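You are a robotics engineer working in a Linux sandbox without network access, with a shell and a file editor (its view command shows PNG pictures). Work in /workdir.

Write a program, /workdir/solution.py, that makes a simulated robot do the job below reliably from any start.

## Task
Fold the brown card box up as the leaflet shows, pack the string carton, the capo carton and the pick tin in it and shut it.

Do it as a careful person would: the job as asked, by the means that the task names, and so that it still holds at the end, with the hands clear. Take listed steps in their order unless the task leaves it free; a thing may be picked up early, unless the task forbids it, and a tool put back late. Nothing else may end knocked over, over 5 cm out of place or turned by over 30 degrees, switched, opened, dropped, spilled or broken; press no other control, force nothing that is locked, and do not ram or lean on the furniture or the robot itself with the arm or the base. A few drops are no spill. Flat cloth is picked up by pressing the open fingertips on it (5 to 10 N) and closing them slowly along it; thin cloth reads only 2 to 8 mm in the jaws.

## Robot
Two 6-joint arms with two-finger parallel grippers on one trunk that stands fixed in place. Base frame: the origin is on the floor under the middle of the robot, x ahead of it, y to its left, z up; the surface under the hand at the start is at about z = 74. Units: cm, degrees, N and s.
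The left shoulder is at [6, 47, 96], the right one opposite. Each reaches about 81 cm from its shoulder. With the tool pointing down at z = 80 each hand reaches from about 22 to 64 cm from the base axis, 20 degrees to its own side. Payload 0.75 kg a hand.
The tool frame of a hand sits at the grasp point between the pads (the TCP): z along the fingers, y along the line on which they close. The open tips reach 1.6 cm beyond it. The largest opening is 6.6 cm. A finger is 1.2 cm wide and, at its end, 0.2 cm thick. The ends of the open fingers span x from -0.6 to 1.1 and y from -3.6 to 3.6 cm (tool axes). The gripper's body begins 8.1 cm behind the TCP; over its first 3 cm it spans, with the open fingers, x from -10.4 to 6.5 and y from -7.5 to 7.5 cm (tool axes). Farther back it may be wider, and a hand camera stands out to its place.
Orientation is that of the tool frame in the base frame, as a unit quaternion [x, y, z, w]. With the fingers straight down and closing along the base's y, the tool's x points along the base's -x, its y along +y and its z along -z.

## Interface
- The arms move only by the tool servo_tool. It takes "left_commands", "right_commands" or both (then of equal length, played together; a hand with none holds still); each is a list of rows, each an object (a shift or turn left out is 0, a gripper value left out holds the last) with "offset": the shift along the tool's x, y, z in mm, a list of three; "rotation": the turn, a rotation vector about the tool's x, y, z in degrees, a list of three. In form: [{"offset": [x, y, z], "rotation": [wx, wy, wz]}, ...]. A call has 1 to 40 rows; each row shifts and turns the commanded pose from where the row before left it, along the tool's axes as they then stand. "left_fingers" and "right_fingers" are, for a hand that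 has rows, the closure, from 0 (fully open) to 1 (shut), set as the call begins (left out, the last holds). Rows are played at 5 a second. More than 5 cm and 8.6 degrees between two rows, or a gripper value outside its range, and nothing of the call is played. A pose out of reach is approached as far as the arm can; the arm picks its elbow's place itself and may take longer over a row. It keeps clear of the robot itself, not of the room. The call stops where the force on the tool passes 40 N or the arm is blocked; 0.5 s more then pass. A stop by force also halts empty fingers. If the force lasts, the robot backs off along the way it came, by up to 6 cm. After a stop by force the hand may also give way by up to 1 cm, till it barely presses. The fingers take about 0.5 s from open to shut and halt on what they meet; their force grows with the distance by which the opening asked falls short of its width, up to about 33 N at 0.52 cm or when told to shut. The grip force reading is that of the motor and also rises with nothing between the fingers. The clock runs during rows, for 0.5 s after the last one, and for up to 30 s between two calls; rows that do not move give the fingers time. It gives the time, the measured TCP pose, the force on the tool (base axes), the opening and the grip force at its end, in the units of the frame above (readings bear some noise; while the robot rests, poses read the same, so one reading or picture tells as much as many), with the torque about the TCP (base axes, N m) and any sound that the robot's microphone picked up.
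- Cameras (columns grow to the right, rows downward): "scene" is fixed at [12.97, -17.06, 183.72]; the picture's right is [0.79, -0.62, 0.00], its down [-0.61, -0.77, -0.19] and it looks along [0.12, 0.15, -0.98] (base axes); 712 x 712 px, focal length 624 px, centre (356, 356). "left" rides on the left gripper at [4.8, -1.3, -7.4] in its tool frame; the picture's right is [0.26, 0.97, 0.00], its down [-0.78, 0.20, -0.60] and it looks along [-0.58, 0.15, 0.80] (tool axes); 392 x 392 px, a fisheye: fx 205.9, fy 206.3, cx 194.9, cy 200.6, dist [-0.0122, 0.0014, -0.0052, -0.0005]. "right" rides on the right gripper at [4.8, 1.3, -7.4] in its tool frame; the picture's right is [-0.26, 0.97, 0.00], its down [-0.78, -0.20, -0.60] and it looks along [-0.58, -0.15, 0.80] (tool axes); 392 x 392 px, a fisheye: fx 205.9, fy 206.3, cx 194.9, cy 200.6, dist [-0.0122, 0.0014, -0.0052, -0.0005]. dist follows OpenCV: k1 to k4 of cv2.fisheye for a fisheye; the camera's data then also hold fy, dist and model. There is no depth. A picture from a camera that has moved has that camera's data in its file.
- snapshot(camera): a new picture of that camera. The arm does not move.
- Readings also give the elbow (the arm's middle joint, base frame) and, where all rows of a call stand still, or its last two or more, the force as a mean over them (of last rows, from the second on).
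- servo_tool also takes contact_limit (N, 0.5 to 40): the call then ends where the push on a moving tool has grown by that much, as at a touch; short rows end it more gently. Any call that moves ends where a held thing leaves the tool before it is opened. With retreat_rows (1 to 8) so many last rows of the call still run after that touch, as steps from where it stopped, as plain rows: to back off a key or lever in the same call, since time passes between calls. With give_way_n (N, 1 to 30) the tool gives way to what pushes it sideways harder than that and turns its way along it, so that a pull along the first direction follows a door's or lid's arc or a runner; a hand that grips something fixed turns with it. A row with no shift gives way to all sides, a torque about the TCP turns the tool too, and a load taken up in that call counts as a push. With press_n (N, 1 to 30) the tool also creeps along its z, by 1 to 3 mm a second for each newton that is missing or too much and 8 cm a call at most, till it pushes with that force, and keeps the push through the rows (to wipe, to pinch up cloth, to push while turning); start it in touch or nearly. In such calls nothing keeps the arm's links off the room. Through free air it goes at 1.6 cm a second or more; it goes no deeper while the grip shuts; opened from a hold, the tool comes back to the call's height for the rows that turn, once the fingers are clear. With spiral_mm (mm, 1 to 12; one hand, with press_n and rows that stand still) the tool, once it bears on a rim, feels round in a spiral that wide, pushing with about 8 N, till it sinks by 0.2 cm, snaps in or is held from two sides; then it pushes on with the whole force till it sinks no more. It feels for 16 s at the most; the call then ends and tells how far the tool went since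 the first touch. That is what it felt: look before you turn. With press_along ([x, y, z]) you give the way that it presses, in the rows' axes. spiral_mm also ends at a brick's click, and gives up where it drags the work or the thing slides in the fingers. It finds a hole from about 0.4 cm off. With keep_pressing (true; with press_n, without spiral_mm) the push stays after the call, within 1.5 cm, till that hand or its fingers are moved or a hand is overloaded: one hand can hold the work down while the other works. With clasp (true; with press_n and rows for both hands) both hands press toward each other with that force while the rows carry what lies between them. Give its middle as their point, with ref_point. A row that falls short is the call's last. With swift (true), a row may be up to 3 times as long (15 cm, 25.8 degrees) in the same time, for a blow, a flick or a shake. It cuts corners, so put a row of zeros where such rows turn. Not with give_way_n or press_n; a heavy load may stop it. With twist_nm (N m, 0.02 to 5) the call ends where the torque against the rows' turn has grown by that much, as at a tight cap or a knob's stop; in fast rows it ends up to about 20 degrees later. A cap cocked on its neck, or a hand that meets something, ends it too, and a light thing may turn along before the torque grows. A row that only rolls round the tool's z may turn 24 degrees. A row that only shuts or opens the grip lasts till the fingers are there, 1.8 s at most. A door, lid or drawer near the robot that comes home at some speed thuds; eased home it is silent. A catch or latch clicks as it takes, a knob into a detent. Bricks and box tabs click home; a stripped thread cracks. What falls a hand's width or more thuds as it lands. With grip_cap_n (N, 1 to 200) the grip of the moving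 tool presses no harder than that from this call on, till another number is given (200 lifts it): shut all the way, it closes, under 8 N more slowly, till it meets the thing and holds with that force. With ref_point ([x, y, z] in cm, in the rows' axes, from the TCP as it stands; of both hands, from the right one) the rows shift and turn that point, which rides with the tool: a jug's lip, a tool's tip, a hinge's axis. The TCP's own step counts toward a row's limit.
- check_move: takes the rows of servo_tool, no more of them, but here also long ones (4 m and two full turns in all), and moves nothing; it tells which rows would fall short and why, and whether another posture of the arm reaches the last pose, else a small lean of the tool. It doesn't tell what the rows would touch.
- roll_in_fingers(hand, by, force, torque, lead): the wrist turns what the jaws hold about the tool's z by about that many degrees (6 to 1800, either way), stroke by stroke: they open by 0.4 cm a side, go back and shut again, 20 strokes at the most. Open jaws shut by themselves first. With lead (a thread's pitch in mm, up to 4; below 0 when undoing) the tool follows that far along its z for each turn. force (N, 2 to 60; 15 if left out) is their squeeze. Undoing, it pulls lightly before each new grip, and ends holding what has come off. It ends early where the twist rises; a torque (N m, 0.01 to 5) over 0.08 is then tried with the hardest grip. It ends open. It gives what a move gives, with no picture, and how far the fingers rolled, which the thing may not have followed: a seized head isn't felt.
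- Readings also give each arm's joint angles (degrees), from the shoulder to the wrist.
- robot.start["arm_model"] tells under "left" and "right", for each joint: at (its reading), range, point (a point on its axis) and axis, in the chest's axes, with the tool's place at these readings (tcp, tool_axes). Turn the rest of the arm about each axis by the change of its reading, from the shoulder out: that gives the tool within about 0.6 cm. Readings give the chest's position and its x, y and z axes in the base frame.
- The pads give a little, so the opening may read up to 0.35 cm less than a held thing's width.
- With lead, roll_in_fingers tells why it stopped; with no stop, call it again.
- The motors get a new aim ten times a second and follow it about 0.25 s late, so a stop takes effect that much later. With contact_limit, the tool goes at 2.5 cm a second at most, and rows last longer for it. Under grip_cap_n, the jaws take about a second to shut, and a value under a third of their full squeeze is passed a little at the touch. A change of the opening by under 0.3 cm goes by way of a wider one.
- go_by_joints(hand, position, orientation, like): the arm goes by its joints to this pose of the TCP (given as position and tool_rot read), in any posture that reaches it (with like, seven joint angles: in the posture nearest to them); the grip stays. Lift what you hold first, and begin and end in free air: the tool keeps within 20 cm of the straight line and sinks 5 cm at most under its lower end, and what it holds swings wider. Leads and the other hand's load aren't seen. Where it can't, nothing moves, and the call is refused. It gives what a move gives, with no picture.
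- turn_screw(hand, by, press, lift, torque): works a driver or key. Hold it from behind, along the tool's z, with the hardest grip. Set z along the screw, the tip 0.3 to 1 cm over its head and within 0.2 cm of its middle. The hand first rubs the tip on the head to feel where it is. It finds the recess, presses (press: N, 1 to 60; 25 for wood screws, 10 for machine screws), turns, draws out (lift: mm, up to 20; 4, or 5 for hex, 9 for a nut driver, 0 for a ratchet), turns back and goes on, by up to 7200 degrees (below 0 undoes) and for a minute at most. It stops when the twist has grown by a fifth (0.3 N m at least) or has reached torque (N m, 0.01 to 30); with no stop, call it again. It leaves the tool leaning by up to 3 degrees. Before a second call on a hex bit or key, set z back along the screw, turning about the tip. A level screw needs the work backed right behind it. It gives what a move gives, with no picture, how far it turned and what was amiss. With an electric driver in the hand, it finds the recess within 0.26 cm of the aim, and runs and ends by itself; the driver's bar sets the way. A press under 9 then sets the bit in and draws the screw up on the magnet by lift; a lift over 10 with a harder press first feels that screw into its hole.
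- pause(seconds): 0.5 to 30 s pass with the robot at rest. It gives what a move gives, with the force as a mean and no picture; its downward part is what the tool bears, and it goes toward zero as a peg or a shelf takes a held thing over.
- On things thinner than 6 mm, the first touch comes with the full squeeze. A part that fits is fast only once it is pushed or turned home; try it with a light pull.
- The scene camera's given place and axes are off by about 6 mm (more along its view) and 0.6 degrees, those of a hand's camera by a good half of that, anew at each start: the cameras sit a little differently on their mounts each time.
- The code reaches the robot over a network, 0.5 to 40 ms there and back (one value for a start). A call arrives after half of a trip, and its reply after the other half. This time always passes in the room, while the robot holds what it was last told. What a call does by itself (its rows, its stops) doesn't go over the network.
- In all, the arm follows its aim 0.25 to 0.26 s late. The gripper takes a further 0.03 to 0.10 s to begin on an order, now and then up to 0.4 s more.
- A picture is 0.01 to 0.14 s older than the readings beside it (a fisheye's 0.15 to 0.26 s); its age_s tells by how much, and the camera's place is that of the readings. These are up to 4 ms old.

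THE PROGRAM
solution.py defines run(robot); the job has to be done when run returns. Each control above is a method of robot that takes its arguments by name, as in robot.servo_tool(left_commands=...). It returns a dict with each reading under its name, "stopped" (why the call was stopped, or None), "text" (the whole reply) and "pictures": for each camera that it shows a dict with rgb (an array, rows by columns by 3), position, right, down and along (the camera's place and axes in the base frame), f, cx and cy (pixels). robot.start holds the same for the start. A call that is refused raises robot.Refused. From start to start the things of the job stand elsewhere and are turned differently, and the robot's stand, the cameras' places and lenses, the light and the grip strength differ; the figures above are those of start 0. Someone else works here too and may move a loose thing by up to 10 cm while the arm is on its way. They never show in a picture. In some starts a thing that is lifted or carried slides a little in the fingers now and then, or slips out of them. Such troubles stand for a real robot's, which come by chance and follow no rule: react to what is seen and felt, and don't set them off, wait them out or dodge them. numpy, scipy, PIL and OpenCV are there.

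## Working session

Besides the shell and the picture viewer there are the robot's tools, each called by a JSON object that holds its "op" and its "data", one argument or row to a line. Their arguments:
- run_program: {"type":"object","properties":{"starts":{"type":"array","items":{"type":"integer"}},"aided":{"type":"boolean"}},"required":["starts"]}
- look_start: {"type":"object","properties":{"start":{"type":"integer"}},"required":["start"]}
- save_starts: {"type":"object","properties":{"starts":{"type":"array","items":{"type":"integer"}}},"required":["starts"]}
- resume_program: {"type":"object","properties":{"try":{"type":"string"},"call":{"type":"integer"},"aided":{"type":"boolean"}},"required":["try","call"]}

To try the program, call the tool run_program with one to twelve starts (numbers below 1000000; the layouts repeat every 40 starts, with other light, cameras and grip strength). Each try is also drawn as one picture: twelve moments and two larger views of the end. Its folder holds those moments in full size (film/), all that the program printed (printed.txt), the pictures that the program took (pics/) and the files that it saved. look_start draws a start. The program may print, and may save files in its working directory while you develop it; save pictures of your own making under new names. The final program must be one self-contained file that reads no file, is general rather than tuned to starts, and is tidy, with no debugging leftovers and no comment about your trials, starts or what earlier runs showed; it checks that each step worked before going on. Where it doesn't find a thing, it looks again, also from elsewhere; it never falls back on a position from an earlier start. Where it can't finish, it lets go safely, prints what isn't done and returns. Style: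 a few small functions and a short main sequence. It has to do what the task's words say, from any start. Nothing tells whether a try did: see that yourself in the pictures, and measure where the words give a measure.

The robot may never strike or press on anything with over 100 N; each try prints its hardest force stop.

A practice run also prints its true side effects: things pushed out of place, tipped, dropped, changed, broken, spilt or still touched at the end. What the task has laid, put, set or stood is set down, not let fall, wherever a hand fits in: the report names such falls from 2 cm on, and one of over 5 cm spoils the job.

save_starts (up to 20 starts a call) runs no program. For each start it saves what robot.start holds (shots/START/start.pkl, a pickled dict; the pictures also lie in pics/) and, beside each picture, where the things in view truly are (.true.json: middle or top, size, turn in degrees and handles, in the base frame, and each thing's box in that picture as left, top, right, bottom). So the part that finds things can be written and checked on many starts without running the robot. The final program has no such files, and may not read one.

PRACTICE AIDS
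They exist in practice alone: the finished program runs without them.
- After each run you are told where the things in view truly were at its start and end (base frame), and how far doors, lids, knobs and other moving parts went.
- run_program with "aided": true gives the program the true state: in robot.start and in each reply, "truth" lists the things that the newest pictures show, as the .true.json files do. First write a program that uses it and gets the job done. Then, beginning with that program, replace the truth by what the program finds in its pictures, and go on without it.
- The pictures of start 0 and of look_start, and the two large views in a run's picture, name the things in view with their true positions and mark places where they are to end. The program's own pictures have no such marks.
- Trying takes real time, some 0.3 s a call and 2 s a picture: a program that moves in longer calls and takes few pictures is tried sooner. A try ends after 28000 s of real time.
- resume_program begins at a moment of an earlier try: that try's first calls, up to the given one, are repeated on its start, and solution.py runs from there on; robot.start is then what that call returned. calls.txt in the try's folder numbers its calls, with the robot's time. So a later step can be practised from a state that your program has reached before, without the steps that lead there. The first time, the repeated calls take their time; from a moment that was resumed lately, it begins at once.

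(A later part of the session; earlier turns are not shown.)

```bash
cd /workdir; cat src/b_see.py
```

```text
# ---------------------------------------------------------------- seeing

class Picture:
    def __init__(self, cam, pose):
        self.cam, self.pose, self.tinted = cam, pose, {}
        self.rgb = cv2.GaussianBlur(cam["rgb"].astype(np.float32), (0, 0), 0.7)
        self.fisheye = cam.get("model") == "fisheye"

    @property
    def eye(self):
        return self.pose[:3, 3]

    def pixels(self, points):
        cam, (x, y, z) = self.cam, np.moveaxis(apply(np.linalg.inv(self.pose), points), -1, 0)
        if self.fisheye:
            r = np.hypot(x, y) + 1e-9
            t = np.minimum(np.arctan2(r, z), 1.4)
            scale = t * np.polyval([*cam["dist"][::-1], 1], t * t) / r
        else:
            scale = 1 / np.maximum(z, 1)
        return np.stack([cam["cx"] + cam["f"] * scale * x, cam["cy"] + cam.get("fy", cam["f"]) * scale * y], -1)

    def shows(self, points):
        uv, size = self.pixels(points), np.array(self.rgb.shape[1::-1])
        inside = ((uv > 3) & (uv < size - 4)).all(-1)
        return inside & (np.linalg.norm(uv / size - 0.5, axis=-1) < 0.53) if self.fisheye else inside

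    def sample(self, tint, points):
        if tint not in self.tinted:
            self.tinted[tint] = np.float32(tint(*np.moveaxis(self.rgb, -1, 0)))
        return cv2.remap(self.tinted[tint], np.float32(self.pixels(points)), None, cv2.INTER_LINEAR)


def grid(x, y, z):
    return np.stack(np.meshgrid(x, y, [z], indexing="ij"), -1)[:, :, 0]


class Thing:
    """Hinged slabs on the table. parts: name -> (parent, point on the hinge, hinge axis, convex outline)."""
    blur = 1.0

    def __init__(self, parts, thickness, tint):
        self.parts, self.half, self.tint = parts, thickness / 2, tint
        self.pose, self.angles = frame(origin=(38, 0, TABLE + self.half)), dict.fromkeys(parts, 0.0)
        self.bounds, rim = [], []
        for i, (*_, outline) in enumerate(parts.values()):
            corners = np.pad(np.array(outline, float), ((0, 0), (0, 1)))
            sides = np.roll(corners, -1, 0) - corners
            normals = unit(np.cross(sides, UP))
            normals *= np.sign(dot(normals, corners - corners.mean(0)))[:, None]
            self.bounds.append((normals, dot(normals, corners)))
            for corner, side, normal in zip(corners, sides, normals):
                n = int(np.linalg.norm(side) / 0.5)
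                rim += [(i, corner + side * (k + 0.5) / n, normal) for k in range(n)]
        self.part, self.rim, self.normals = map(np.array, zip(*rim))

    def frames(self, **angles):
        """Each part's frame, with the hinges at their known angles or at those given."""
        F, angles = {None: self.pose}, {**self.angles, **angles}
        for name, (parent, point, axis, _) in self.parts.items():
            R, pivot = turn(angles[name] * np.array([*axis, 0])), np.array([*point, 0])
            F[name] = F[parent] @ frame(R, pivot - R @ pivot)
        return {name: F[name] for name in self.parts}

    def placed(self, part, local):
        T = np.array(list(self.frames().values()))[part]
        return dot(T[:, :3, :3], local[:, None]) + T[:, :3, 3]

    def silhouette(self, eye):
        """The rim points that stand against the table as seen from the eye: part, own place, place, outward way."""
        F = np.array(list(self.frames().values()))
        R, middle = F[self.part, :3, :3], self.placed(self.part, self.rim)
        normal, up, view = dot(R, self.normals[:, None]), R[:, :, 2], eye - middle
        face = -self.half * np.sign(dot(view, normal) * dot(view, up))[:, None]
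        points = middle + face * up
        out = unit(np.cross(eye - points, np.cross(up, normal)))
        out *= np.sign(dot(out, 0.5 * normal + face * up))[:, None]
        clear = np.ones(len(points), bool)
        for G, (normals, limits) in zip(np.linalg.inv(F), self.bounds):
            for beside in (0.05, 0.55):
                start, ray = apply(G, eye), (points + beside * out - eye) @ G[:3, :3].T
                hit = start - ray * (start[2] / ray[:, 2:])
                clear &= (hit @ normals.T > limits).any(1) | (start[2] * ray[:, 2] > 0)
        return self.part[clear], (self.rim + face * UP)[clear], points[clear], out[clear]


def steps_down(picture, thing, reach):
    """Looks across the silhouette for the strongest step down of the thing's tint, within so many pixels."""
    part, local, points, out = thing.silhouette(picture.eye)
    pixel = out * np.linalg.norm(points - picture.eye, axis=1, keepdims=True) / picture.cam["f"]
    offsets = np.arange(-reach, reach + 0.1, 0.25)
    profile = picture.sample(thing.tint, points[:, None] + pixel[:, None] * offsets[:, None])
    drop = profile[:, :-8] - profile[:, 8:]
    edge = points + pixel * offsets[4:-4][drop.argmax(1), None]
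    planes = unit(np.cross(np.cross(points - picture.eye, out), edge - picture.eye)) @ picture.pose[:3, :3]
    shown = picture.shows(points) & picture.shows(edge)
    return drop.max(1)[shown], (part[shown], local[shown], planes[shown])


def find_edges(picture, thing, reach):
    drop, edges = steps_down(picture, thing, reach if picture.fisheye else max(3, reach / 2))
    return [e[drop > 15] for e in edges]


def misfit(picture, thing, edges):
    """How many pixels each rim point lies off the plane through the camera and the edge that was found for it."""
    part, local, planes = edges
    return picture.cam["f"] * dot(planes, unit(apply(np.linalg.inv(picture.pose), thing.placed(part, local))))


def fit(thing, pictures, change, spread, reaches=(16, 8, 4, 3)):
    """Finds the change, of about the given spread, that lays the silhouette on the edges. Gives those that agree."""
    def errors(v):
        change(v)
        return np.concatenate([misfit(picture, thing, e) for picture, e in zip(pictures, edges)] + [v / spread])
    v = np.zeros(len(spread))
    for reach in reaches:
        edges = [find_edges(picture, thing, reach) for picture in pictures]
        v = least_squares(errors, v, loss="cauchy", f_scale=reach / 6, xtol=1e-3, ftol=1e-4).x
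        change(v)
    return [[e[np.abs(misfit(picture, thing, found)) < thing.blur] for e in found] for picture, found in zip(pictures, edges)]


def fit_thing(thing, pictures, hinges=()):
    """Refines the thing's place and these hinges' angles; gives the number of edges that agree."""
    pose, angles = thing.pose, thing.angles

    def change(v):
        thing.pose = slid(pose, v)
        thing.angles = {**angles, **{name: angles[name] + a for name, a in zip(hinges, v[3:])}}
    return sum(len(part) for part, *_ in fit(thing, pictures, change, np.array([0.5, 0.5, 1.5] + [2.0] * len(hinges))))


def fit_camera(thing, picture, spread=(10, 1)):
    pose = picture.pose

    def change(v):
        picture.pose = pose @ nudge(v)
    return fit(thing, [picture], change, np.repeat(spread, 3), (20, 12, 6, 4, 3))[0]


def search(thing, picture, radius, yaws, cell=0.5):
    """Moves the thing to where its silhouette best matches the picture, within a radius and among these turns."""
    start, size, n = thing.pose, int((np.abs(thing.rim).max() + 4) / cell), int(radius / cell)
    span = cell * np.arange(-size - n, size + n + 1)
    table = grid(start[0, 3] + span, start[1, 3] + span, TABLE)
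    slope = np.stack(np.gradient(cv2.GaussianBlur(picture.sample(thing.tint, table), (0, 0), 1.2), cell), -1)
    slope *= (cv2.erode(np.uint8(picture.shows(table)), np.ones((7, 7))) / (np.linalg.norm(slope, axis=-1) + 8))[..., None]
    found = []
    for yaw in yaws:
        thing.pose = slid(start, (0, 0, yaw))
        *_, points, out = thing.silhouette(picture.eye)
        cast = picture.eye + (points - picture.eye) * (TABLE - picture.eye[2]) / (points[:, 2:] - picture.eye[2])
        at = np.round((cast - start[:3, 3])[:, :2] / cell).astype(int)
        kept = np.abs(at).max(1) <= size
        template = np.zeros((2 * size + 1, 2 * size + 1, 2), np.float32)
        np.add.at(template, tuple(at[kept].T + size), -unit(out[kept, :2]))
        score = cv2.matchTemplate(np.float32(slope), template, cv2.TM_CCORR)
        found.append((score.max(), *cell * (np.array(np.unravel_index(score.argmax(), score.shape)) - n), yaw))
    thing.pose = slid(start, max(found)[1:])


def support(thing, pictures):
    return sum(np.sum(np.tanh(steps_down(picture, thing, 3)[0] / 30) - 0.3) for picture in pictures)


# ---------------------------------------------------------------- the things

def mirrored(points):
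    return list(points) + [(-x, y) for x, y in points[::-1]]


def blank_panels():
    """The flat blank: x across it, toward the robot once it is placed, and y toward the lid."""
    panels = {"base": (None, (0, 0), (1, 0), mirrored([(9.65, -8.65), (9.65, 8.65)])),
              "front": ("base", (-5, -8.65), (-1, 0), mirrored([(9.78, -13.97), (9.78, -8.65)])),
              "top": ("front", (0, -13.97), (-1, 0), mirrored([(9.38, -14.62), (9.38, -13.97)])),
              "inner": ("top", (-5, -14.62), (-1, 0), mirrored([(9.1, -19.87), (9.38, -14.62)])),
              "back": ("base", (0, 8.65), (1, 0), mirrored([(9.78, 8.65), (9.78, 13.96)])),
              "lid": ("back", (0, 13.96), (1, 0), mirrored([(9.2, 13.96), (9.2, 30.26)])),
              "flap": ("lid", (0, 30.26), (1, 0), mirrored([(8.8, 30.26), (7.6, 34.75)]))}
    side = [(9.65, -8.31), (15, -8.31), (15, 8.31), (9.65, 8.31)]
    ear = [(10.02, 8.31), (14.82, 8.31), (14.82, 12.35), (13.85, 14.3), (10.02, 14.3)]
    wing = [(9.2, 14.6), (10.8, 15.3), (12.05, 16.55), (13.05, 18.1), (13.78, 19.7), (13.78, 27.8), (9.2, 29.65)]
    for s, where in ((1, "near"), (-1, "far")):
        panels[f"{where} side"] = ("base", (9.65 * s, -5.5), (0, -s), [(x * s, y) for x, y in side])
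        panels[f"{where} wing"] = ("lid", (9.2 * s, 25.5), (0, -s), [(x * s, y) for x, y in wing])
        for e, end in ((-1, "front"), (1, "back")):
            panels[f"{where} {end} ear"] = (f"{where} side", (9.65 * s, 8.31 * e), (e, 0), [(x * s, y * e) for x, y in ear])
    return panels


def brown(r, g, b):
    return 1.25 * r - b


def vivid(r, g, b):
    """High where a colour is bright or strong, but not the card's."""
    top, low = np.maximum(np.maximum(r, g), b), np.minimum(np.minimum(r, g), b)
    return 100 * np.log(np.maximum(2 * top - low - 4 * np.maximum(0, np.minimum(r, g) - b), 0) + 30)


def purple(r, g, b):
    return (b > np.minimum(1.3 * g + 10, g + 35)) & (r > np.minimum(1.08 * g, g + 8))


def green(r, g, b):
    return (g > np.minimum(1.25 * r + 8, r + 35)) & (g > 0.95 * b)


def red(r, g, b):
    return (r > np.minimum(1.5 * g + 15, g + 40)) & (np.abs(g - b) < 0.3 * (r - g) + 3)


class Item(Thing):
    """A thing to pack, gripped across its own y. spot: its x in the box, and its y toward the arm that brings it."""
    blur = 2.0

    def __init__(self, name, colour, outline, spot):
        super().__init__({name: (None, (0, 0), (1, 0), outline)}, 1.75, vivid)
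        self.name, self.colour, self.spot = name, colour, spot
        self.length, self.width = np.ptp(outline, axis=0)
        self.round = self.length - self.width < 0.5

    @property
    def place(self):
        return self.pose[:3, 3]

    def patches(self, picture, cell=0.5):
        """Places on the table that show the thing's colour, the strongest first."""
        table = grid(np.arange(18, 78, cell), np.arange(-68, 68, cell), TABLE + self.half)
        share = picture.sample(self.colour, table) * picture.shows(table)
        blob = cv2.GaussianBlur(share, (0, 0), 1.5 / cell) - cv2.GaussianBlur(share, (0, 0), 4 / cell)
        peaks = (blob == cv2.dilate(blob, np.ones((15, 15)))) & (blob > 0.02)
        return table[peaks][np.argsort(-blob[peaks])[:3]]

    def locate(self, picture, *expected):
        """Looks for the thing's shape where its colour shows, and then where it is expected."""
        known = self.pose
        for place in (*self.patches(picture), *expected):
            self.pose = frame(origin=place)
            search(self, picture, 5.1, [0] if self.round else range(0, 180, 6), cell=0.3)
            if fit_thing(self, [picture]) > 0.6 * len(self.rim) and np.linalg.norm(self.place - place) < self.length / 2 + 1.2:
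                return True
        self.pose = known
        return False


def goods():
    return [Item("string carton", purple, mirrored([(4.78, -2.53), (4.78, 2.53)]), (3.5, 2.3)),
            Item("capo carton", green, mirrored([(4.28, -2.03), (4.28, 2.03)]), (-3.7, 2.7)),
            Item("pick tin", red, [2.63 * np.array(cs(a)) for a in range(0, 360, 15)], (-2.4, 4.8))]
```

```bash
cd /workdir; head -c 28000 src/c_job.py
```

```text
# ---------------------------------------------------------------- keeping track

STATIONS = {"close": (34.7, 3, 174), "middle": (38.7, 1.8, 174), "turned": (38, 0.5, 186)}


class Job(Rig):
    """The rig and what it knows of the things. lead is the arm at the box's front, rear the one at its lid."""

    def __init__(self, robot):
        super().__init__(robot)
        self.box, self.goods = Thing(blank_panels(), CARD, brown), goods()
        self.lead, self.rear = self.arms

    def station(self, name):
        x, y, yaw = STATIONS[name]
        return frame(np.diag([1, SIGN[self.lead.side], 1])) @ frame(rz(yaw), (x, y, TABLE + CARD / 2))

    def other(self, arm):
        return self.rear if arm is self.lead else self.lead

    def at(self, x, y, z, lean=0, facing=(1, 0), finger=0):
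        """A pose in the box's frame; the hand leans toward the lid."""
        return hand(self.box.pose, (x, y, z), facing, (0, lean), (0, finger))

    def withdraw(self, **options):
        away = {arm: arm.home for arm in self.arms if not near(arm.aim, arm.home, 1, 3)}
        if away:
            self.travel(away, pace=4, **options)
        for arm in self.arms:
            if arm.guessed:
                self.swing(arm, arm.home)


def locate_box(box, pictures, hinges):
    """Tries the box's known place, and wherever else in its surroundings a picture seems to show it."""
    pose, angles = box.pose, box.angles
    best = (fit_thing(box, pictures, hinges), box.pose, box.angles)
    for picture in pictures:
        box.pose, box.angles = pose, angles
        search(box, picture, 13, range(-30, 31, 3))
        if not near(box.pose, best[1], 1.2, 4):
            count = fit_thing(box, pictures, hinges)
            if count > 1.2 * best[0]:
                best = (count, box.pose, box.angles)
    count, box.pose, box.angles = best
    return count


def look(job, arm, states=({},)):
    """Finds the box anew, and takes over the hinge angles, of those offered, that the pictures bear out best."""
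    def score(state):
        box.angles = {**seen, **state}
        return support(box, pictures)
    box, pictures = job.box, [job.picture(), job.picture(arm)]
    pose, angles = box.pose, box.angles
    hinges = [name for name, angle in angles.items() if angle or name in states[0]]
    for _ in range(3):
        before = box.pose
        count, seen = locate_box(box, pictures, hinges), box.angles
        if states[0]:
            box.angles = {**seen, **max(states, key=score)}
            count = fit_thing(box, pictures, hinges)
        if not states[0] or near(box.pose, before, 1, 3):
            break
    if count < 60:
        box.pose, box.angles = pose, angles
        raise Snag("the box isn't seen")
    box.angles = {**angles, **{name: box.angles[name] for name in states[0]}}


def confirm(job, arm):
    """Refines the box's place just before a hand touches it."""
    pose = job.box.pose
    look(job, arm)
    expect(near(job.box.pose, pose, 1.5, 5), "the box has moved")


def span(arm, point):
    return np.linalg.norm((point - shoulder(arm.side))[:2])


def strain(arm, point):
    """How far a point lies outside the part of the table on which the arm works well upright."""
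    return max(0, 31 - point[0], 25 - span(arm, point), span(arm, point) - 55)


def easiest(arm, poses, rows):
    spots = [(x, y, CARD / 2) for y in rows for x in (3, 0, 6, -3, -6)]
    return min(spots, key=lambda spot: sum(strain(arm, apply(T, spot)) for T in poses))


# ---------------------------------------------------------------- calibrating on the flat blank

VIEWS = [(31, 12, 92, 180, (0, 0)), (36, 24, 86, 110, (0, 0)), (38, 12, 88, 70, (0, 25)), (42, 12, 90, 10, (10, 0)),
         (36, -2, 90, 100, (0, 25)), (36, -4, 90, 250, (0, 10)), (38, 8, 88, 200, (0, -22)), (32, 4, 86, 170, (-15, 15))]


def find_blank(job):
    box = job.box
    for arm in (None, *job.arms):
        box.pose, picture = job.station("middle"), job.picture(arm)
        search(box, picture, 26, range(0, 360, 3))
        if len(fit_camera(box, picture)[0]) > 120:
            box.pose = box.pose @ np.diag([-np.sign(box.pose[0, 0]), 1, 1, 1])
            job.lead, job.rear = job.arms if box.pose[1, 1] < 0 else job.arms[::-1]
            return
    raise Snag("the flat box isn't seen")


def gather_views(job, arm):
    box, known, views = job.box, job.box.pose, []
    for view in VIEWS:
        job.move({arm: [arm.own(*view)]}, pace=4.5, wait=0.4)
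        picture = job.picture(arm)
        search(box, picture, 6, range(-9, 10, 3))
        picture.pose, box.pose = known @ np.linalg.inv(box.pose) @ picture.pose, known
        views.append((arm.joints, picture, fit_camera(box, picture)))
    job.withdraw()
    return [view for view in views if len(view[2][0]) >= 100]


def gather_touches(job, arm):
    touches = []
    for row in (-17, -5, 5) if arm is job.lead else (5, 17, 27):
        spot = easiest(arm, [job.box.pose], [row])
        if strain(arm, apply(job.box.pose, spot)) < 1:
            job.travel({arm: job.at(*spot[:2], 1.5)}, height=4, jaws={arm: 0})
            job.move({arm: [(job.at(*spot[:2], -0.15), -4 * UP)]}, pace=0.5, wait=0.2)
            touches.append(arm.joints)
    job.withdraw()
    return touches


def solve_arms(box, pose, views, touches):
    """Fits each arm's joint offsets, shoulder and camera mount, and the blank's place, to views of it and touches on it."""
    def errors(v):
        box.pose, out = slid(pose, v), [v[:3]]
        for arm, w in zip(views, v[3:].reshape(-1, 15)):
            arm.offset, arm.shift, arm.mount = w[:6], w[6:9], arm.drawn_mount @ nudge(w[9:])
            for q, picture, edges in views[arm]:
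                picture.pose = arm.true_pose(q) @ arm.mount
                out.append(misfit(picture, box, edges) / 4)
            out.append([(apply(arm.true_pose(q), TIP)[2] - TABLE - CARD) / 0.04 for q in touches.get(arm, ())])
            out.append(w / np.repeat([2.5, 2.5, 0.3, 0.5, 0.5], 3))
        return np.concatenate(out)
    errors(least_squares(errors, np.zeros(3 + 15 * len(views)), loss="soft_l1", xtol=1e-4, ftol=1e-5).x)
    for arm in views:
        arm.aim = arm.true_pose(arm.goal)


def aim_scene_camera(job, picture):
    fit_camera(job.box, picture)
    job.scene_pose = picture.pose


def calibrate(job):
    """Learns where the hands and the cameras truly are."""
    for arm in job.arms:
        job.swing(arm, arm.home)
    find_blank(job)
    box, pose, scene = job.box, job.box.pose, job.picture()
    aim_scene_camera(job, scene)
    views = {arm: gather_views(job, arm) for arm in job.arms}
    locate_box(box, [job.picture()], ())
    expect(near(box.pose, pose, 0.3, 1), "the box was moved")
    expect(min(map(len, views.values())) >= 4, "the hands' cameras don't see the box well")
    solve_arms(box, pose, views, {})
    solve_arms(box, pose, views, {arm: gather_touches(job, arm) for arm in job.arms})
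    aim_scene_camera(job, scene)


# ---------------------------------------------------------------- moving things about

def drag(job, paths, force):
    """Slides pressed fingertips along their paths, with what lies under them. The one that goes farther presses harder."""
    ways = {arm: apply(path[-1], TIP) - apply(arm.aim, TIP) for arm, path in paths.items()}
    longest = max(map(np.linalg.norm, ways.values()))
    pushes = {arm: force * (0.3 + 0.7 * np.linalg.norm(way) / longest) * (0.45 * unit(way) - UP) for arm, way in ways.items()}
    job.move({arm: [(T, pushes[arm]) for T in (arm.aim, *path)] for arm, path in paths.items()}, pace=0.7)


def slide_box(job, goal):
    box = job.box
    pins = {arm: job.at(*easiest(arm, (box.pose, goal), rows))
            for arm, rows in ((job.lead, [-4.5]), (job.rear, [26, 22, 17]))}
    job.travel({arm: shifted(T, UP) for arm, T in pins.items()}, jaws=dict.fromkeys(pins, 0))
    confirm(job, job.lead)
    job.press(pins, 6)
    for _ in range(3):
        moves = [slid(box.pose, u / 5 * slide(box.pose, goal)) @ np.linalg.inv(box.pose) for u in range(1, 6)]
        drag(job, {arm: [M @ arm.aim for M in moves] for arm in pins}, 13)
        box.pose = goal
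        look(job, job.lead)
        if near(box.pose, goal, 0.5, 1.5) or not near(box.pose, goal, 2, 6):
            break
    job.rise(*pins)


def shift_box(job, station):
    """Slides the box under two fingertips to where both hands reach the next fold."""
    job.withdraw()
    look(job, job.lead)
    for _ in range(4):
        if near(job.box.pose, job.station(station), 1.0, 2.5):
            return job.withdraw()
        slide_box(job, job.station(station))
    raise Snag("the box can't be slid into reach")


LOOKOUTS = [(30, 27, 98), (32, 46, 96), (44, 34, 96), (36, 12, 98)]


def find(job, item):
    """Looks for a thing from one place after another; gives the arm that is nearer to it."""
    for view in LOOKOUTS:
        if not all(near(arm.aim, arm.own(*view), 1, 3) for arm in job.arms):
            job.travel({arm: arm.own(*view) for arm in job.arms}, jaws=dict.fromkeys(job.arms, 2 * JAW))
        if any(item.locate(job.picture(arm)) for arm in (None, *job.arms)):
            return min(job.arms, key=lambda arm: span(arm, item.place))
    raise Snag(f"the {item.name} isn't seen")


def tug(job, arm, item):
    """Draws a thing that lies too far off or too close in to where the hand can stand upright over it."""
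    places = grid(np.arange(33, 60), np.arange(-45, 46), TABLE + item.half).reshape(-1, 3)
    goal = min((p for p in places if 28 < span(arm, p) < 52), key=lambda p: np.linalg.norm(p - item.place))
    lean = 28 * unit(goal - item.place)[:2]
    job.travel({arm: hand(frame(), item.place + 6 * UP, (-1, 0), lean)}, jaws={arm: 2 * JAW})
    item.locate(job.picture(arm), item.place)
    T = hand(frame(), item.place + item.half * UP, (-1, 0), lean)
    job.move({arm: [shifted(T, UP)]}, wait=0.6, jaws={arm: 0})
    job.press({arm: T}, 5)
    drag(job, {arm: [shifted(arm.aim, goal - item.place)]}, 5)
    job.rise(arm)
    item.pose = frame(item.pose[:3, :3], goal)


GRIP_HEIGHT = 0.5


def grasp(arm, item):
    yaw = 180 if item.round else (heading(item.pose[:, 0]) - 90) % 180 + 90
    return hand(frame(), (*item.place[:2], TABLE + GRIP_HEIGHT), cs(yaw))


def pick(job, arm, item):
    if span(arm, item.place) > 57 or span(arm, item.place) < 23 or item.place[0] < 28:
        tug(job, arm, item)
    job.travel({arm: shifted(grasp(arm, item), 8 * UP)}, jaws={arm: 2 * JAW}, wait=0.2)
    expect(item.locate(job.picture(arm), item.place), f"the {item.name} isn't under the hand")
    job.travel({arm: shifted(grasp(arm, item), 2.5 * UP)}, height=6)
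    job.settle(arm)
    job.move({arm: [grasp(arm, item)]}, pace=1.2)
    job.grip(arm, 0, 18, wait=1.2)
    expect(held(arm, item), f"the {item.name} isn't in the hand")


def held(arm, item):
    return abs(arm.width - item.width + 0.25) < 0.5


def put(job, arm, item, T, height):
    job.travel({arm: shifted(T, (height - 1) * UP)}, height=height)
    job.settle(arm, 0.3)
    job.move({arm: [T]}, pace=1.0, wait=0.4)
    expect(held(arm, item), f"the {item.name} slipped from the hand")
    expect(near(arm.pose, T, 1, 5), f"something is in the way of the {item.name}")
    job.settle(arm, 0.3)
    job.grip(arm, arm.width + 0.9, wait=0.6)
    job.rise(arm, by=9)


@contextmanager
def carrying(job, arm, item):
    """Picks a thing up, and puts it back if what follows goes wrong."""
    pick(job, arm, item)
    try:
        yield
    except Snag:
        if held(arm, item):
            put(job, arm, item, grasp(arm, item), 7.5)
        raise


def clearance(job, points):
    """How far these points stay from what the blank and the hand at its front will sweep."""
    start, first, middle = job.box.pose, job.station("close"), job.station("middle")
    poses = [slid(start, u * slide(start, first)) for u in np.linspace(0, 1, 6)] + [middle, job.station("turned")]
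    areas = [apply(T, job.box.rim) for T in poses] + [apply(middle, grid([-9, -1], [-37, -20], 0).reshape(-1, 3))]
    hulls = [cv2.convexHull(np.float32(area[:, :2])) for area in areas]
    return min(-cv2.pointPolygonTest(hull, tuple(point[:2]), True) for hull in hulls for point in points)


def free_place(job, arm, item):
    def cost(place):
        crowd = sum(max(0, 10 - np.linalg.norm((place - other.place)[:2])) for other in job.goods if other is not item)
        tight = max(0, 2.5 - clearance(job, place + item.rim[::4]))
        return np.linalg.norm(place - item.place) + 20 * (crowd + tight + strain(arm, place))
    return min((np.array([x, y * SIGN[arm.side], TABLE + item.half])
                for x in range(33, 58, 2) for y in (33, 37, 41, 45) if x < 48 or y > 40), key=cost)


def make_room(job):
    """Sets aside whatever lies where the box will be folded."""
    look(job, job.lead)
    arms = [find(job, item) for item in job.goods]
    for arm, item in zip(arms, job.goods):
        if clearance(job, apply(item.pose, item.rim[::4])) < 1.5:
            job.withdraw()
            with carrying(job, arm, item):
                place = free_place(job, arm, item)
                put(job, arm, item, hand(frame(), (*place[:2], TABLE + GRIP_HEIGHT), (-1, 0)), 3.5)
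            item.pose = frame(origin=place)


def inside(box, point):
    return (np.abs(apply(np.linalg.inv(box.pose), point)[:2]) < (9.5, 8)).all()


def pack(job, item):
    """Lays a thing in the box. One that has slipped into it is taken up again, if the fingers have room."""
    def spot(z):
        end = 1 if arm is job.rear else -1
        return job.at(item.spot[0], 0.3 + end * item.spot[1], z, 0, (0, end))
    shift_box(job, "turned")
    box, arm = job.box, find(job, item)
    if inside(box, item.place) and not all(inside(box, apply(grasp(arm, item), (0, y, 0))) for y in (-5.2, 5.2)):
        return
    with carrying(job, arm, item):
        job.travel({arm: spot(7)}, height=7, wait=0.2)
        look(job, arm)
        put(job, arm, item, spot(CARD / 2 + GRIP_HEIGHT), 7)
    expect(any(inside(box, place) for place in item.patches(job.picture(arm))), f"the {item.name} isn't in the box")


# ---------------------------------------------------------------- folding

def crease(box, name):
    """A frame on a flat panel's crease, with x pointing out along the panel, and the panel's length."""
    _, point, axis, outline = box.parts[name]
    H = frame(rz(heading(axis) + 90), (*point, 0))
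    return box.pose @ H, ((np.array(outline) - point) @ H[:2, 0]).max()


def stance(arm, H, u, h, roll=0, finger=0, tilt=0):
    """The jaws across the crease H, with the point `finger` out from their middle at (u, h), rolled inward."""
    way = np.sign(H[:2, 1] @ [-1, SIGN[arm.side]])
    return hand(H, (u, 0, h), (0, way), (-roll, way * tilt), (finger, 0))


def hold(job, arm, spot, lean, force=18, facing=(1, 0)):
    """Pins the card down with shut fingertips."""
    T = job.at(*spot, lean, facing)
    job.travel({arm: shifted(T, UP)}, jaws={arm: 0})
    job.settle(arm, 0.25)
    job.press({arm: T}, force)


def pinch_rim(job, arm, name):
    """Pinches a flat panel between its rim and a fingertip pressed on the card behind its crease; gives the opening."""
    H, length = crease(job.box, name)
    job.travel({arm: stance(arm, H, length / 2, 7)}, jaws={arm: 2 * JAW}, wait=0.2)
    confirm(job, arm)
    (H, length), width = crease(job.box, name), min(length + 1.5, 6.55)
    T = stance(arm, H, length + 0.55 - width, CARD / 2, -np.degrees(0.28 / width), -width / 2)
    job.move({arm: [shifted(T, 0.8 * UP)]}, pace=1.5, jaws={arm: width})
    job.settle(arm)
    job.press({arm: T}, 8)
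    job.grip(arm, width - 1, 14)
    arm.stay()
    return width - 1


def prise(job, arm, name):
    """Rolls the pinched panel up about the pressed fingertip, so that it stays lifted enough for a finger."""
    def rolled(*rolls):
        return [(stance(arm, H, u, h, roll, -half), -19 * UP - 5 * H[:3, 0]) for roll in rolls]
    for _ in range(3):
        width = pinch_rim(job, arm, name)
        H, half = crease(job.box, name)[0], arm.width / 2
        u, _, h = apply(np.linalg.inv(H) @ arm.pose, TIP) + [-half, 0, 0.08]
        level = -np.degrees(0.28 / arm.width)
        job.move({arm: rolled(level)}, wait=0.2)
        with suppress(Slip):
            job.move({arm: rolled(level, level, level, 0, 6, 12, 18)}, pace=0.8, jaws={arm: width - 0.5}, grip_cap_n=14)
            job.move({arm: rolled(18, 25, 31, 37)}, pace=0.8, wait=3, jaws={arm: width - 1.2}, grip_cap_n=14)
        held = arm.squeeze > 2
        job.move({arm: [(arm.aim, -3 * UP)]}, jaws={arm: arm.width + 0.6})
        job.rise(arm, by=4)
        job.box.angles[name] = 18 if held else 8
        if held:
            return
    raise Snag(f"the {name} can't be lifted")


def push_over(job, arm, name, angle, tilt):
    """Pushes a lifted panel round its crease with the outer finger and holds it there till the card has set."""
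    def at(a, back=0, force=0.028):
        (c, s), r = cs(a), length - 1.1
        if a < 90:
            u, h = (length - 0.25) * c + CARD / 2 * s, max(0.6, length * s - 1.1 - 0.3 * c)
        else:
            u, h = r * c + CARD / 2 * s, r * s - CARD / 2 * c
        return stance(arm, H, u + back, h, 0, JAW, tilt), force * a * H[:3, :3] @ [-s, 0, c]
    (H, length), trim = crease(job.box, name), arm.trim
    job.move({arm: [at(0, 0.8)]}, pace=1.5)
    job.move({arm: [at(a) for a in (0, 15, 25, 35, *range(45, int(angle), 15), angle)]}, pace=0.7, wait=0.4)
    job.settle(arm)
    job.move({arm: [(arm.aim, arm.push)]}, wait=4)
    arm.trim = trim
    job.move({arm: [at(a, 0, 0) for a in range(int(angle), 90, -15)] + [at(90, 2.5, 0)]}, pace=1.5)
    job.rise(arm, by=4)


FOLDS = {  # station, the holding fingertips' spot and lean, the pushing hand's tilt, least and wanted angle
    "far side": ("close", (2, 5.5), 25, 25, 82, 88),
    "near side": ("middle", (-2, 5.5), 25, 25, 82, 88),
    "far wing": ("middle", (2.5, 16), -38, 25, 88, 93),
    "near wing": ("turned", (2.5, 16), -38, 25, 88, 93),
    "flap": ("turned", (2.5, 16), -38, 0, 55, 66)}
KEEPS = 0.585


def fold_up(job, name):
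    """Folds a side, a wing or the flap so far over that it springs back to the wanted angle."""
    station, spot, lean, tilt, least, wanted = FOLDS[name]
    box, arm = job.box, job.lead if "side" in name else job.rear
    shift_box(job, station)
    angle = wanted / KEEPS
    for _ in range(3):
        if box.angles[name] < 13:
            prise(job, arm, name)
        H, length = crease(box, name)
        job.travel({arm: stance(arm, H, length + 0.8, 8, 0, JAW, tilt)}, jaws={arm: 2 * JAW})
        hold(job, job.other(arm), (*spot, CARD / 2), lean)
        confirm(job, arm)
        push_over(job, arm, name, angle, tilt)
        box.angles.update({name: wanted}, **{ear: -17 for ear, part in box.parts.items() if part[0] == name})
        gauge(job, arm, name)
        if box.angles[name] >= least:
            return
        if box.angles[name] > 0.75 * wanted:
            angle = min(168, angle + (wanted - box.angles[name]) / KEEPS)
    raise Snag(f"the {name} doesn't stay up")


def gauge(job, arm, name):
    """Measures a panel's angle from above the panel that it hangs on."""
    job.rise(job.other(arm))
    row = -4 if arm is job.lead else 26
    job.travel({arm: job.at(0, row, 12, 0, (0, np.sign(row))), job.other(arm): job.other(arm).home}, wait=0.2)
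    look(job, arm, [{name: a} for a in range(0, 112, 4)])


def ear_grip(box, name, angle):
    s, e = np.sign(box.parts[name][3][0])
    upright = frame(np.array([[0, 0, s], [e, 0, 0], [0, 1, 0]]), (*box.parts[name][1], 0))
    return hand(box.frames(**{name: angle})[name] @ upright, (4.3, 0, 3.2), (-s, 0), (-8, 0))


def turn_ear(job, arm, name):
    """Grips an ear from above and turns it about its crease."""
    def card_held():
        expect(0.06 < arm.width < 0.6, f"the {name} isn't in the jaws")
    box, start = job.box, max(0, job.box.angles[name])
    job.travel({arm: shifted(ear_grip(box, name, start), 5 * UP)}, jaws={arm: 2 * JAW}, wait=0.2)
    confirm(job, arm)
    job.move({arm: [ear_grip(box, name, start)]}, pace=1.5)
    job.settle(arm)
    job.grip(arm, 0, 20)
    card_held()
    job.move({arm: [ear_grip(box, name, a) for a in np.linspace(start, 152 if "front" in name else 156, 11)]}, pace=1.5, wait=6)
    card_held()
    job.move({arm: [ear_grip(box, name, a) for a in (135, 120, 105, 90)]}, pace=1.5)
    job.grip(arm, 2.5, wait=0.4)
    job.rise(arm, by=5)
    box.angles[name] = 88


def fold_ears(job, end):
    """Turns both ears at one end of the box inward."""
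    shift_box(job, "middle")
    if end == "front":
        arm, spot, lean = job.lead, (0, 17.5, CARD / 2), 12
    else:
        arm, spot, lean = job.rear, (0, -17, CARD / 2), -12
    hold(job, job.other(arm), spot, lean, 12)
    for name in (f"far {end} ear", f"near {end} ear"):
        if job.box.angles[name] < 80:
            turn_ear(job, arm, name)
    job.rise(job.other(arm))


def astride(job, arm, u, h, lean, finger=0, push=(0, 0)):
    """A pose across the front wall's crease, leaning outward, and the push that goes with it."""
    H, _ = crease(job.box, "front")
    return stance(arm, H, u, h, -lean, finger), H[:3, :3] @ [push[0], 0, push[1]]


def on_arc(job, arm, radius, angle, lean, finger=0, force=2):
    c, s = cs(angle)
    return astride(job, arm, radius * c, radius * s, lean, finger, (-force * s, force * c))


def scoop_front(job, arm):
    """Lifts the front wall from under its rim, so far that it stays slanting."""
    job.travel({arm: astride(job, arm, 13, 0.5, 45)[0]}, jaws={arm: 0})
    arc = ((10.8, 2), (10.3, 12), (9.7, 28), (9, 45), (8.6, 65), (8.4, 85))
    job.move({arm: [on_arc(job, arm, *point, 45) for point in arc]}, pace=0.8, wait=1)
    job.move({arm: [on_arc(job, arm, *point, 45, force=0) for point in ((8.6, 60), (9, 35), (14, 25), (15, 50))]}, pace=2)


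def crease_inner_wall(job, arm):
    """Grips the inner wall and bends its own crease. Else the top strip would take the bend and the tabs hit the floor."""
    def at(front, slope, along=2.4, force=0):
        (c, s), way = cs(front), np.array(cs(slope))
        T, push = astride(job, arm, *(5.97 * np.array([c, s]) + along * way), 90 - slope, 0, (force * s, -force * c))
        return shifted(T, 5 * job.box.pose[:3, 0]), push
    front, slope = job.box.angles["front"], sum(job.box.angles[name] for name in LOCKED)
    job.move({arm: [at(front, slope, 8)]}, jaws={arm: 2 * JAW})
    job.move({arm: [at(front, slope)]}, pace=1.5)
    job.settle(arm, 0.25)
    job.grip(arm, 0, 28)
    expect(0.04 < arm.width < 0.6, "the inner wall isn't in the jaws")
    job.move({arm: [at(*point, force=3.5) for point in np.linspace((front - 5, slope + 10), (6, 123), 8)]}, pace=1.2, wait=3)
    job.move({arm: [at(20, 105), at(35, 105)]}, pace=1.5)
    job.grip(arm, 3, wait=0.4)
    job.move({arm: [at(35, 105, 7), astride(job, arm, 11, 10, 30)]})
    job.box.angles.update(front=35, top=5, inner=66)


# The hand's lean, the outer fingertip's height and the opening, stage by stage.
ROLL = ((40, 4.2, 4.8), (25, 4, 4.5), (10, 3.3, 4.1), (4, 2.6, 3.6), (0, 1.8, 3.1), (0, 1.5, 2.4), (0, 1.5, 1.6), (0, 1.5, 0))
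LOCKED = {"front": 90, "top": 80, "inner": 100}
SLANTING = [{"front": a, "top": top, "inner": inner}
            for a in range(0, 66, 6) for top, inner in ((0, 0), (0, 18), (5, 66), (40, 66))]


def roll_over_ears(job, arm):
    """Stands the front wall up with the outer finger, rolls the inner wall down with the other and clamps the two."""
    arc = [on_arc(job, arm, 4.2, a, 60, 2.5) for a in np.linspace(job.box.angles["front"] - 10, 84, 6)]
    job.move({arm: [shifted(arc[0][0], -6 * job.box.pose[:3, 1])]}, jaws={arm: 5})
    job.move({arm: arc}, pace=0.8, wait=0.6)
    for lean, h, width in ROLL:
        with suppress(Slip):
            job.move({arm: [astride(job, arm, 0.35, h, lean, max(width, 0.9) / 2, (-3, -2))]},
                     pace=0.8, jaws={arm: width}, grip_cap_n=20)
    job.grip(arm, 0, 20)
    job.box.angles.update(LOCKED)
    expect(0.7 < arm.width < 1.7, "the front wall isn't in the jaws")


def draw_down(job, arm):
    """Lets the clamping jaws slide down the front wall, which draws the inner wall toward its slots."""
    arm.stay()
    job.move({arm: [(arm.aim, -26 * UP)]}, wait=2, jaws={arm: 0}, grip_cap_n=14)


def press_tabs_home(job, arm):
    """Presses on the inner edge of the clamped wall's top till the tabs are heard."""
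    def top(y, z):
        return hand(job.box.pose, (7, y, z), (0, 1), (14, 28))
    job.heard = ""
    draw_down(job, job.lead)
    job.rise(arm, by=7)
    job.move({arm: [top(0.4, 9), top(-7, 7.2)]}, pace=2)
    for y in (-8.05, -7.8, -8.3):
        confirm(job, arm)
        job.move({arm: [top(y, 6.6)]})
        job.settle(arm)
        draw_down(job, job.lead)
        for force in (3, 12, 19, 25, 29, 29):
            job.move({arm: [(top(y, 5.5), -force * UP)]}, pace=0.4, wait=force / 15)
            if "click" in job.heard or not near(arm.pose, arm.aim, 1.2, 10):
                break
        job.rise(arm, by=1.5)
        if "click" in job.heard:
            break
    job.move({arm: [top(0.4, 10), arm.home]})


def close_front(job):
    """Raises the front wall and rolls it over till its tabs click into the floor."""
    box, lead = job.box, job.lead
    shift_box(job, "middle")
    look(job, lead, SLANTING)
    if box.angles["front"] < 8 and box.angles["inner"] < 12:
        prise(job, lead, "inner")
    job.travel({lead: astride(job, lead, 13, 9, 0)[0]}, jaws={lead: 2 * JAW})
    hold(job, job.rear, (0, 4.5, CARD / 2), 34)
    confirm(job, lead)
    if box.angles["front"] < 22:
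        scoop_front(job, lead)
        job.grip(lead, 2 * JAW, wait=0.4)
        look(job, lead, SLANTING)
        expect(box.angles["front"] > 22, "the front wall doesn't stay lifted")
    if box.angles["inner"] < 45:
        crease_inner_wall(job, lead)
    roll_over_ears(job, lead)
    press_tabs_home(job, job.rear)
    job.release(lead)
    job.rise(lead, by=7)
    job.withdraw()
    look(job, lead, [LOCKED] + SLANTING)
    expect("click" in job.heard and box.angles["front"] > 80, "the front wall's tabs aren't locked")


# ---------------------------------------------------------------- the lid

LID_STATES = [{"back": back, "lid": lid} for back in range(0, 70, 6) for lid in range(0, back + 13, 6)]


def lift_by_wing(job, arm):
    def wing(back, up=0):
        return hand(job.box.frames(back=back, lid=back / 6)["lid"], (9.2, 24, 2.2 + up), (0, 1), (0, 35))
    job.travel({arm: wing(0, 4)}, jaws={arm: 4})
    job.settle(arm)
    job.move({arm: [wing(0)]}, pace=1.5)
    job.grip(arm, 0, 15)
    expect(0.06 < arm.width < 0.6, "the lid's wing isn't in the jaws")
    job.move({arm: [wing(a) for a in range(5, 61, 5)]}, pace=1.5, wait=3)
    job.move({arm: [wing(a) for a in (50, 40, 30, 22)]}, pace=2)
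    job.grip(arm, 2.5, wait=0.4)
    job.move({arm: [wing(22, 6), job.at(0, 36, 18, 30)]})


def raise_lid(job):
    """Lifts the lid by a wing and then pushes it over from behind, so that the back wall and the lid stay up."""
    def behind(back, lid, along):
        return job.at(*apply(np.linalg.inv(box.pose) @ box.frames(back=back, lid=lid)["lid"], (0, 13.96 + along, -0.3)), 50)
    box, rear = job.box, job.rear
    job.withdraw()
    look(job, job.lead, LID_STATES)
    hold(job, job.lead, (0, -8.45, 5.5), -35, 8, (0, -1))
    confirm(job, rear)
    if box.angles["back"] < 18:
        lift_by_wing(job, rear)
        look(job, rear, LID_STATES)
        expect(box.angles["back"] > 12, "the back wall doesn't stay lifted")
    job.move({rear: [job.at(0, 38, 14, 35), job.at(0, 34, 1.2, 50)]}, jaws={rear: 0})
    job.move({rear: [behind(*w) for w in ((3, 1, 14.5), (20, 10, 14.5), (35, 22, 14), (50, 35, 11), (62, 48, 8),
                                          (75, 58, 6), (84, 65, 6))]}, pace=1, wait=4)
    job.move({rear: [job.at(0, 15, 9, 50), job.at(
```

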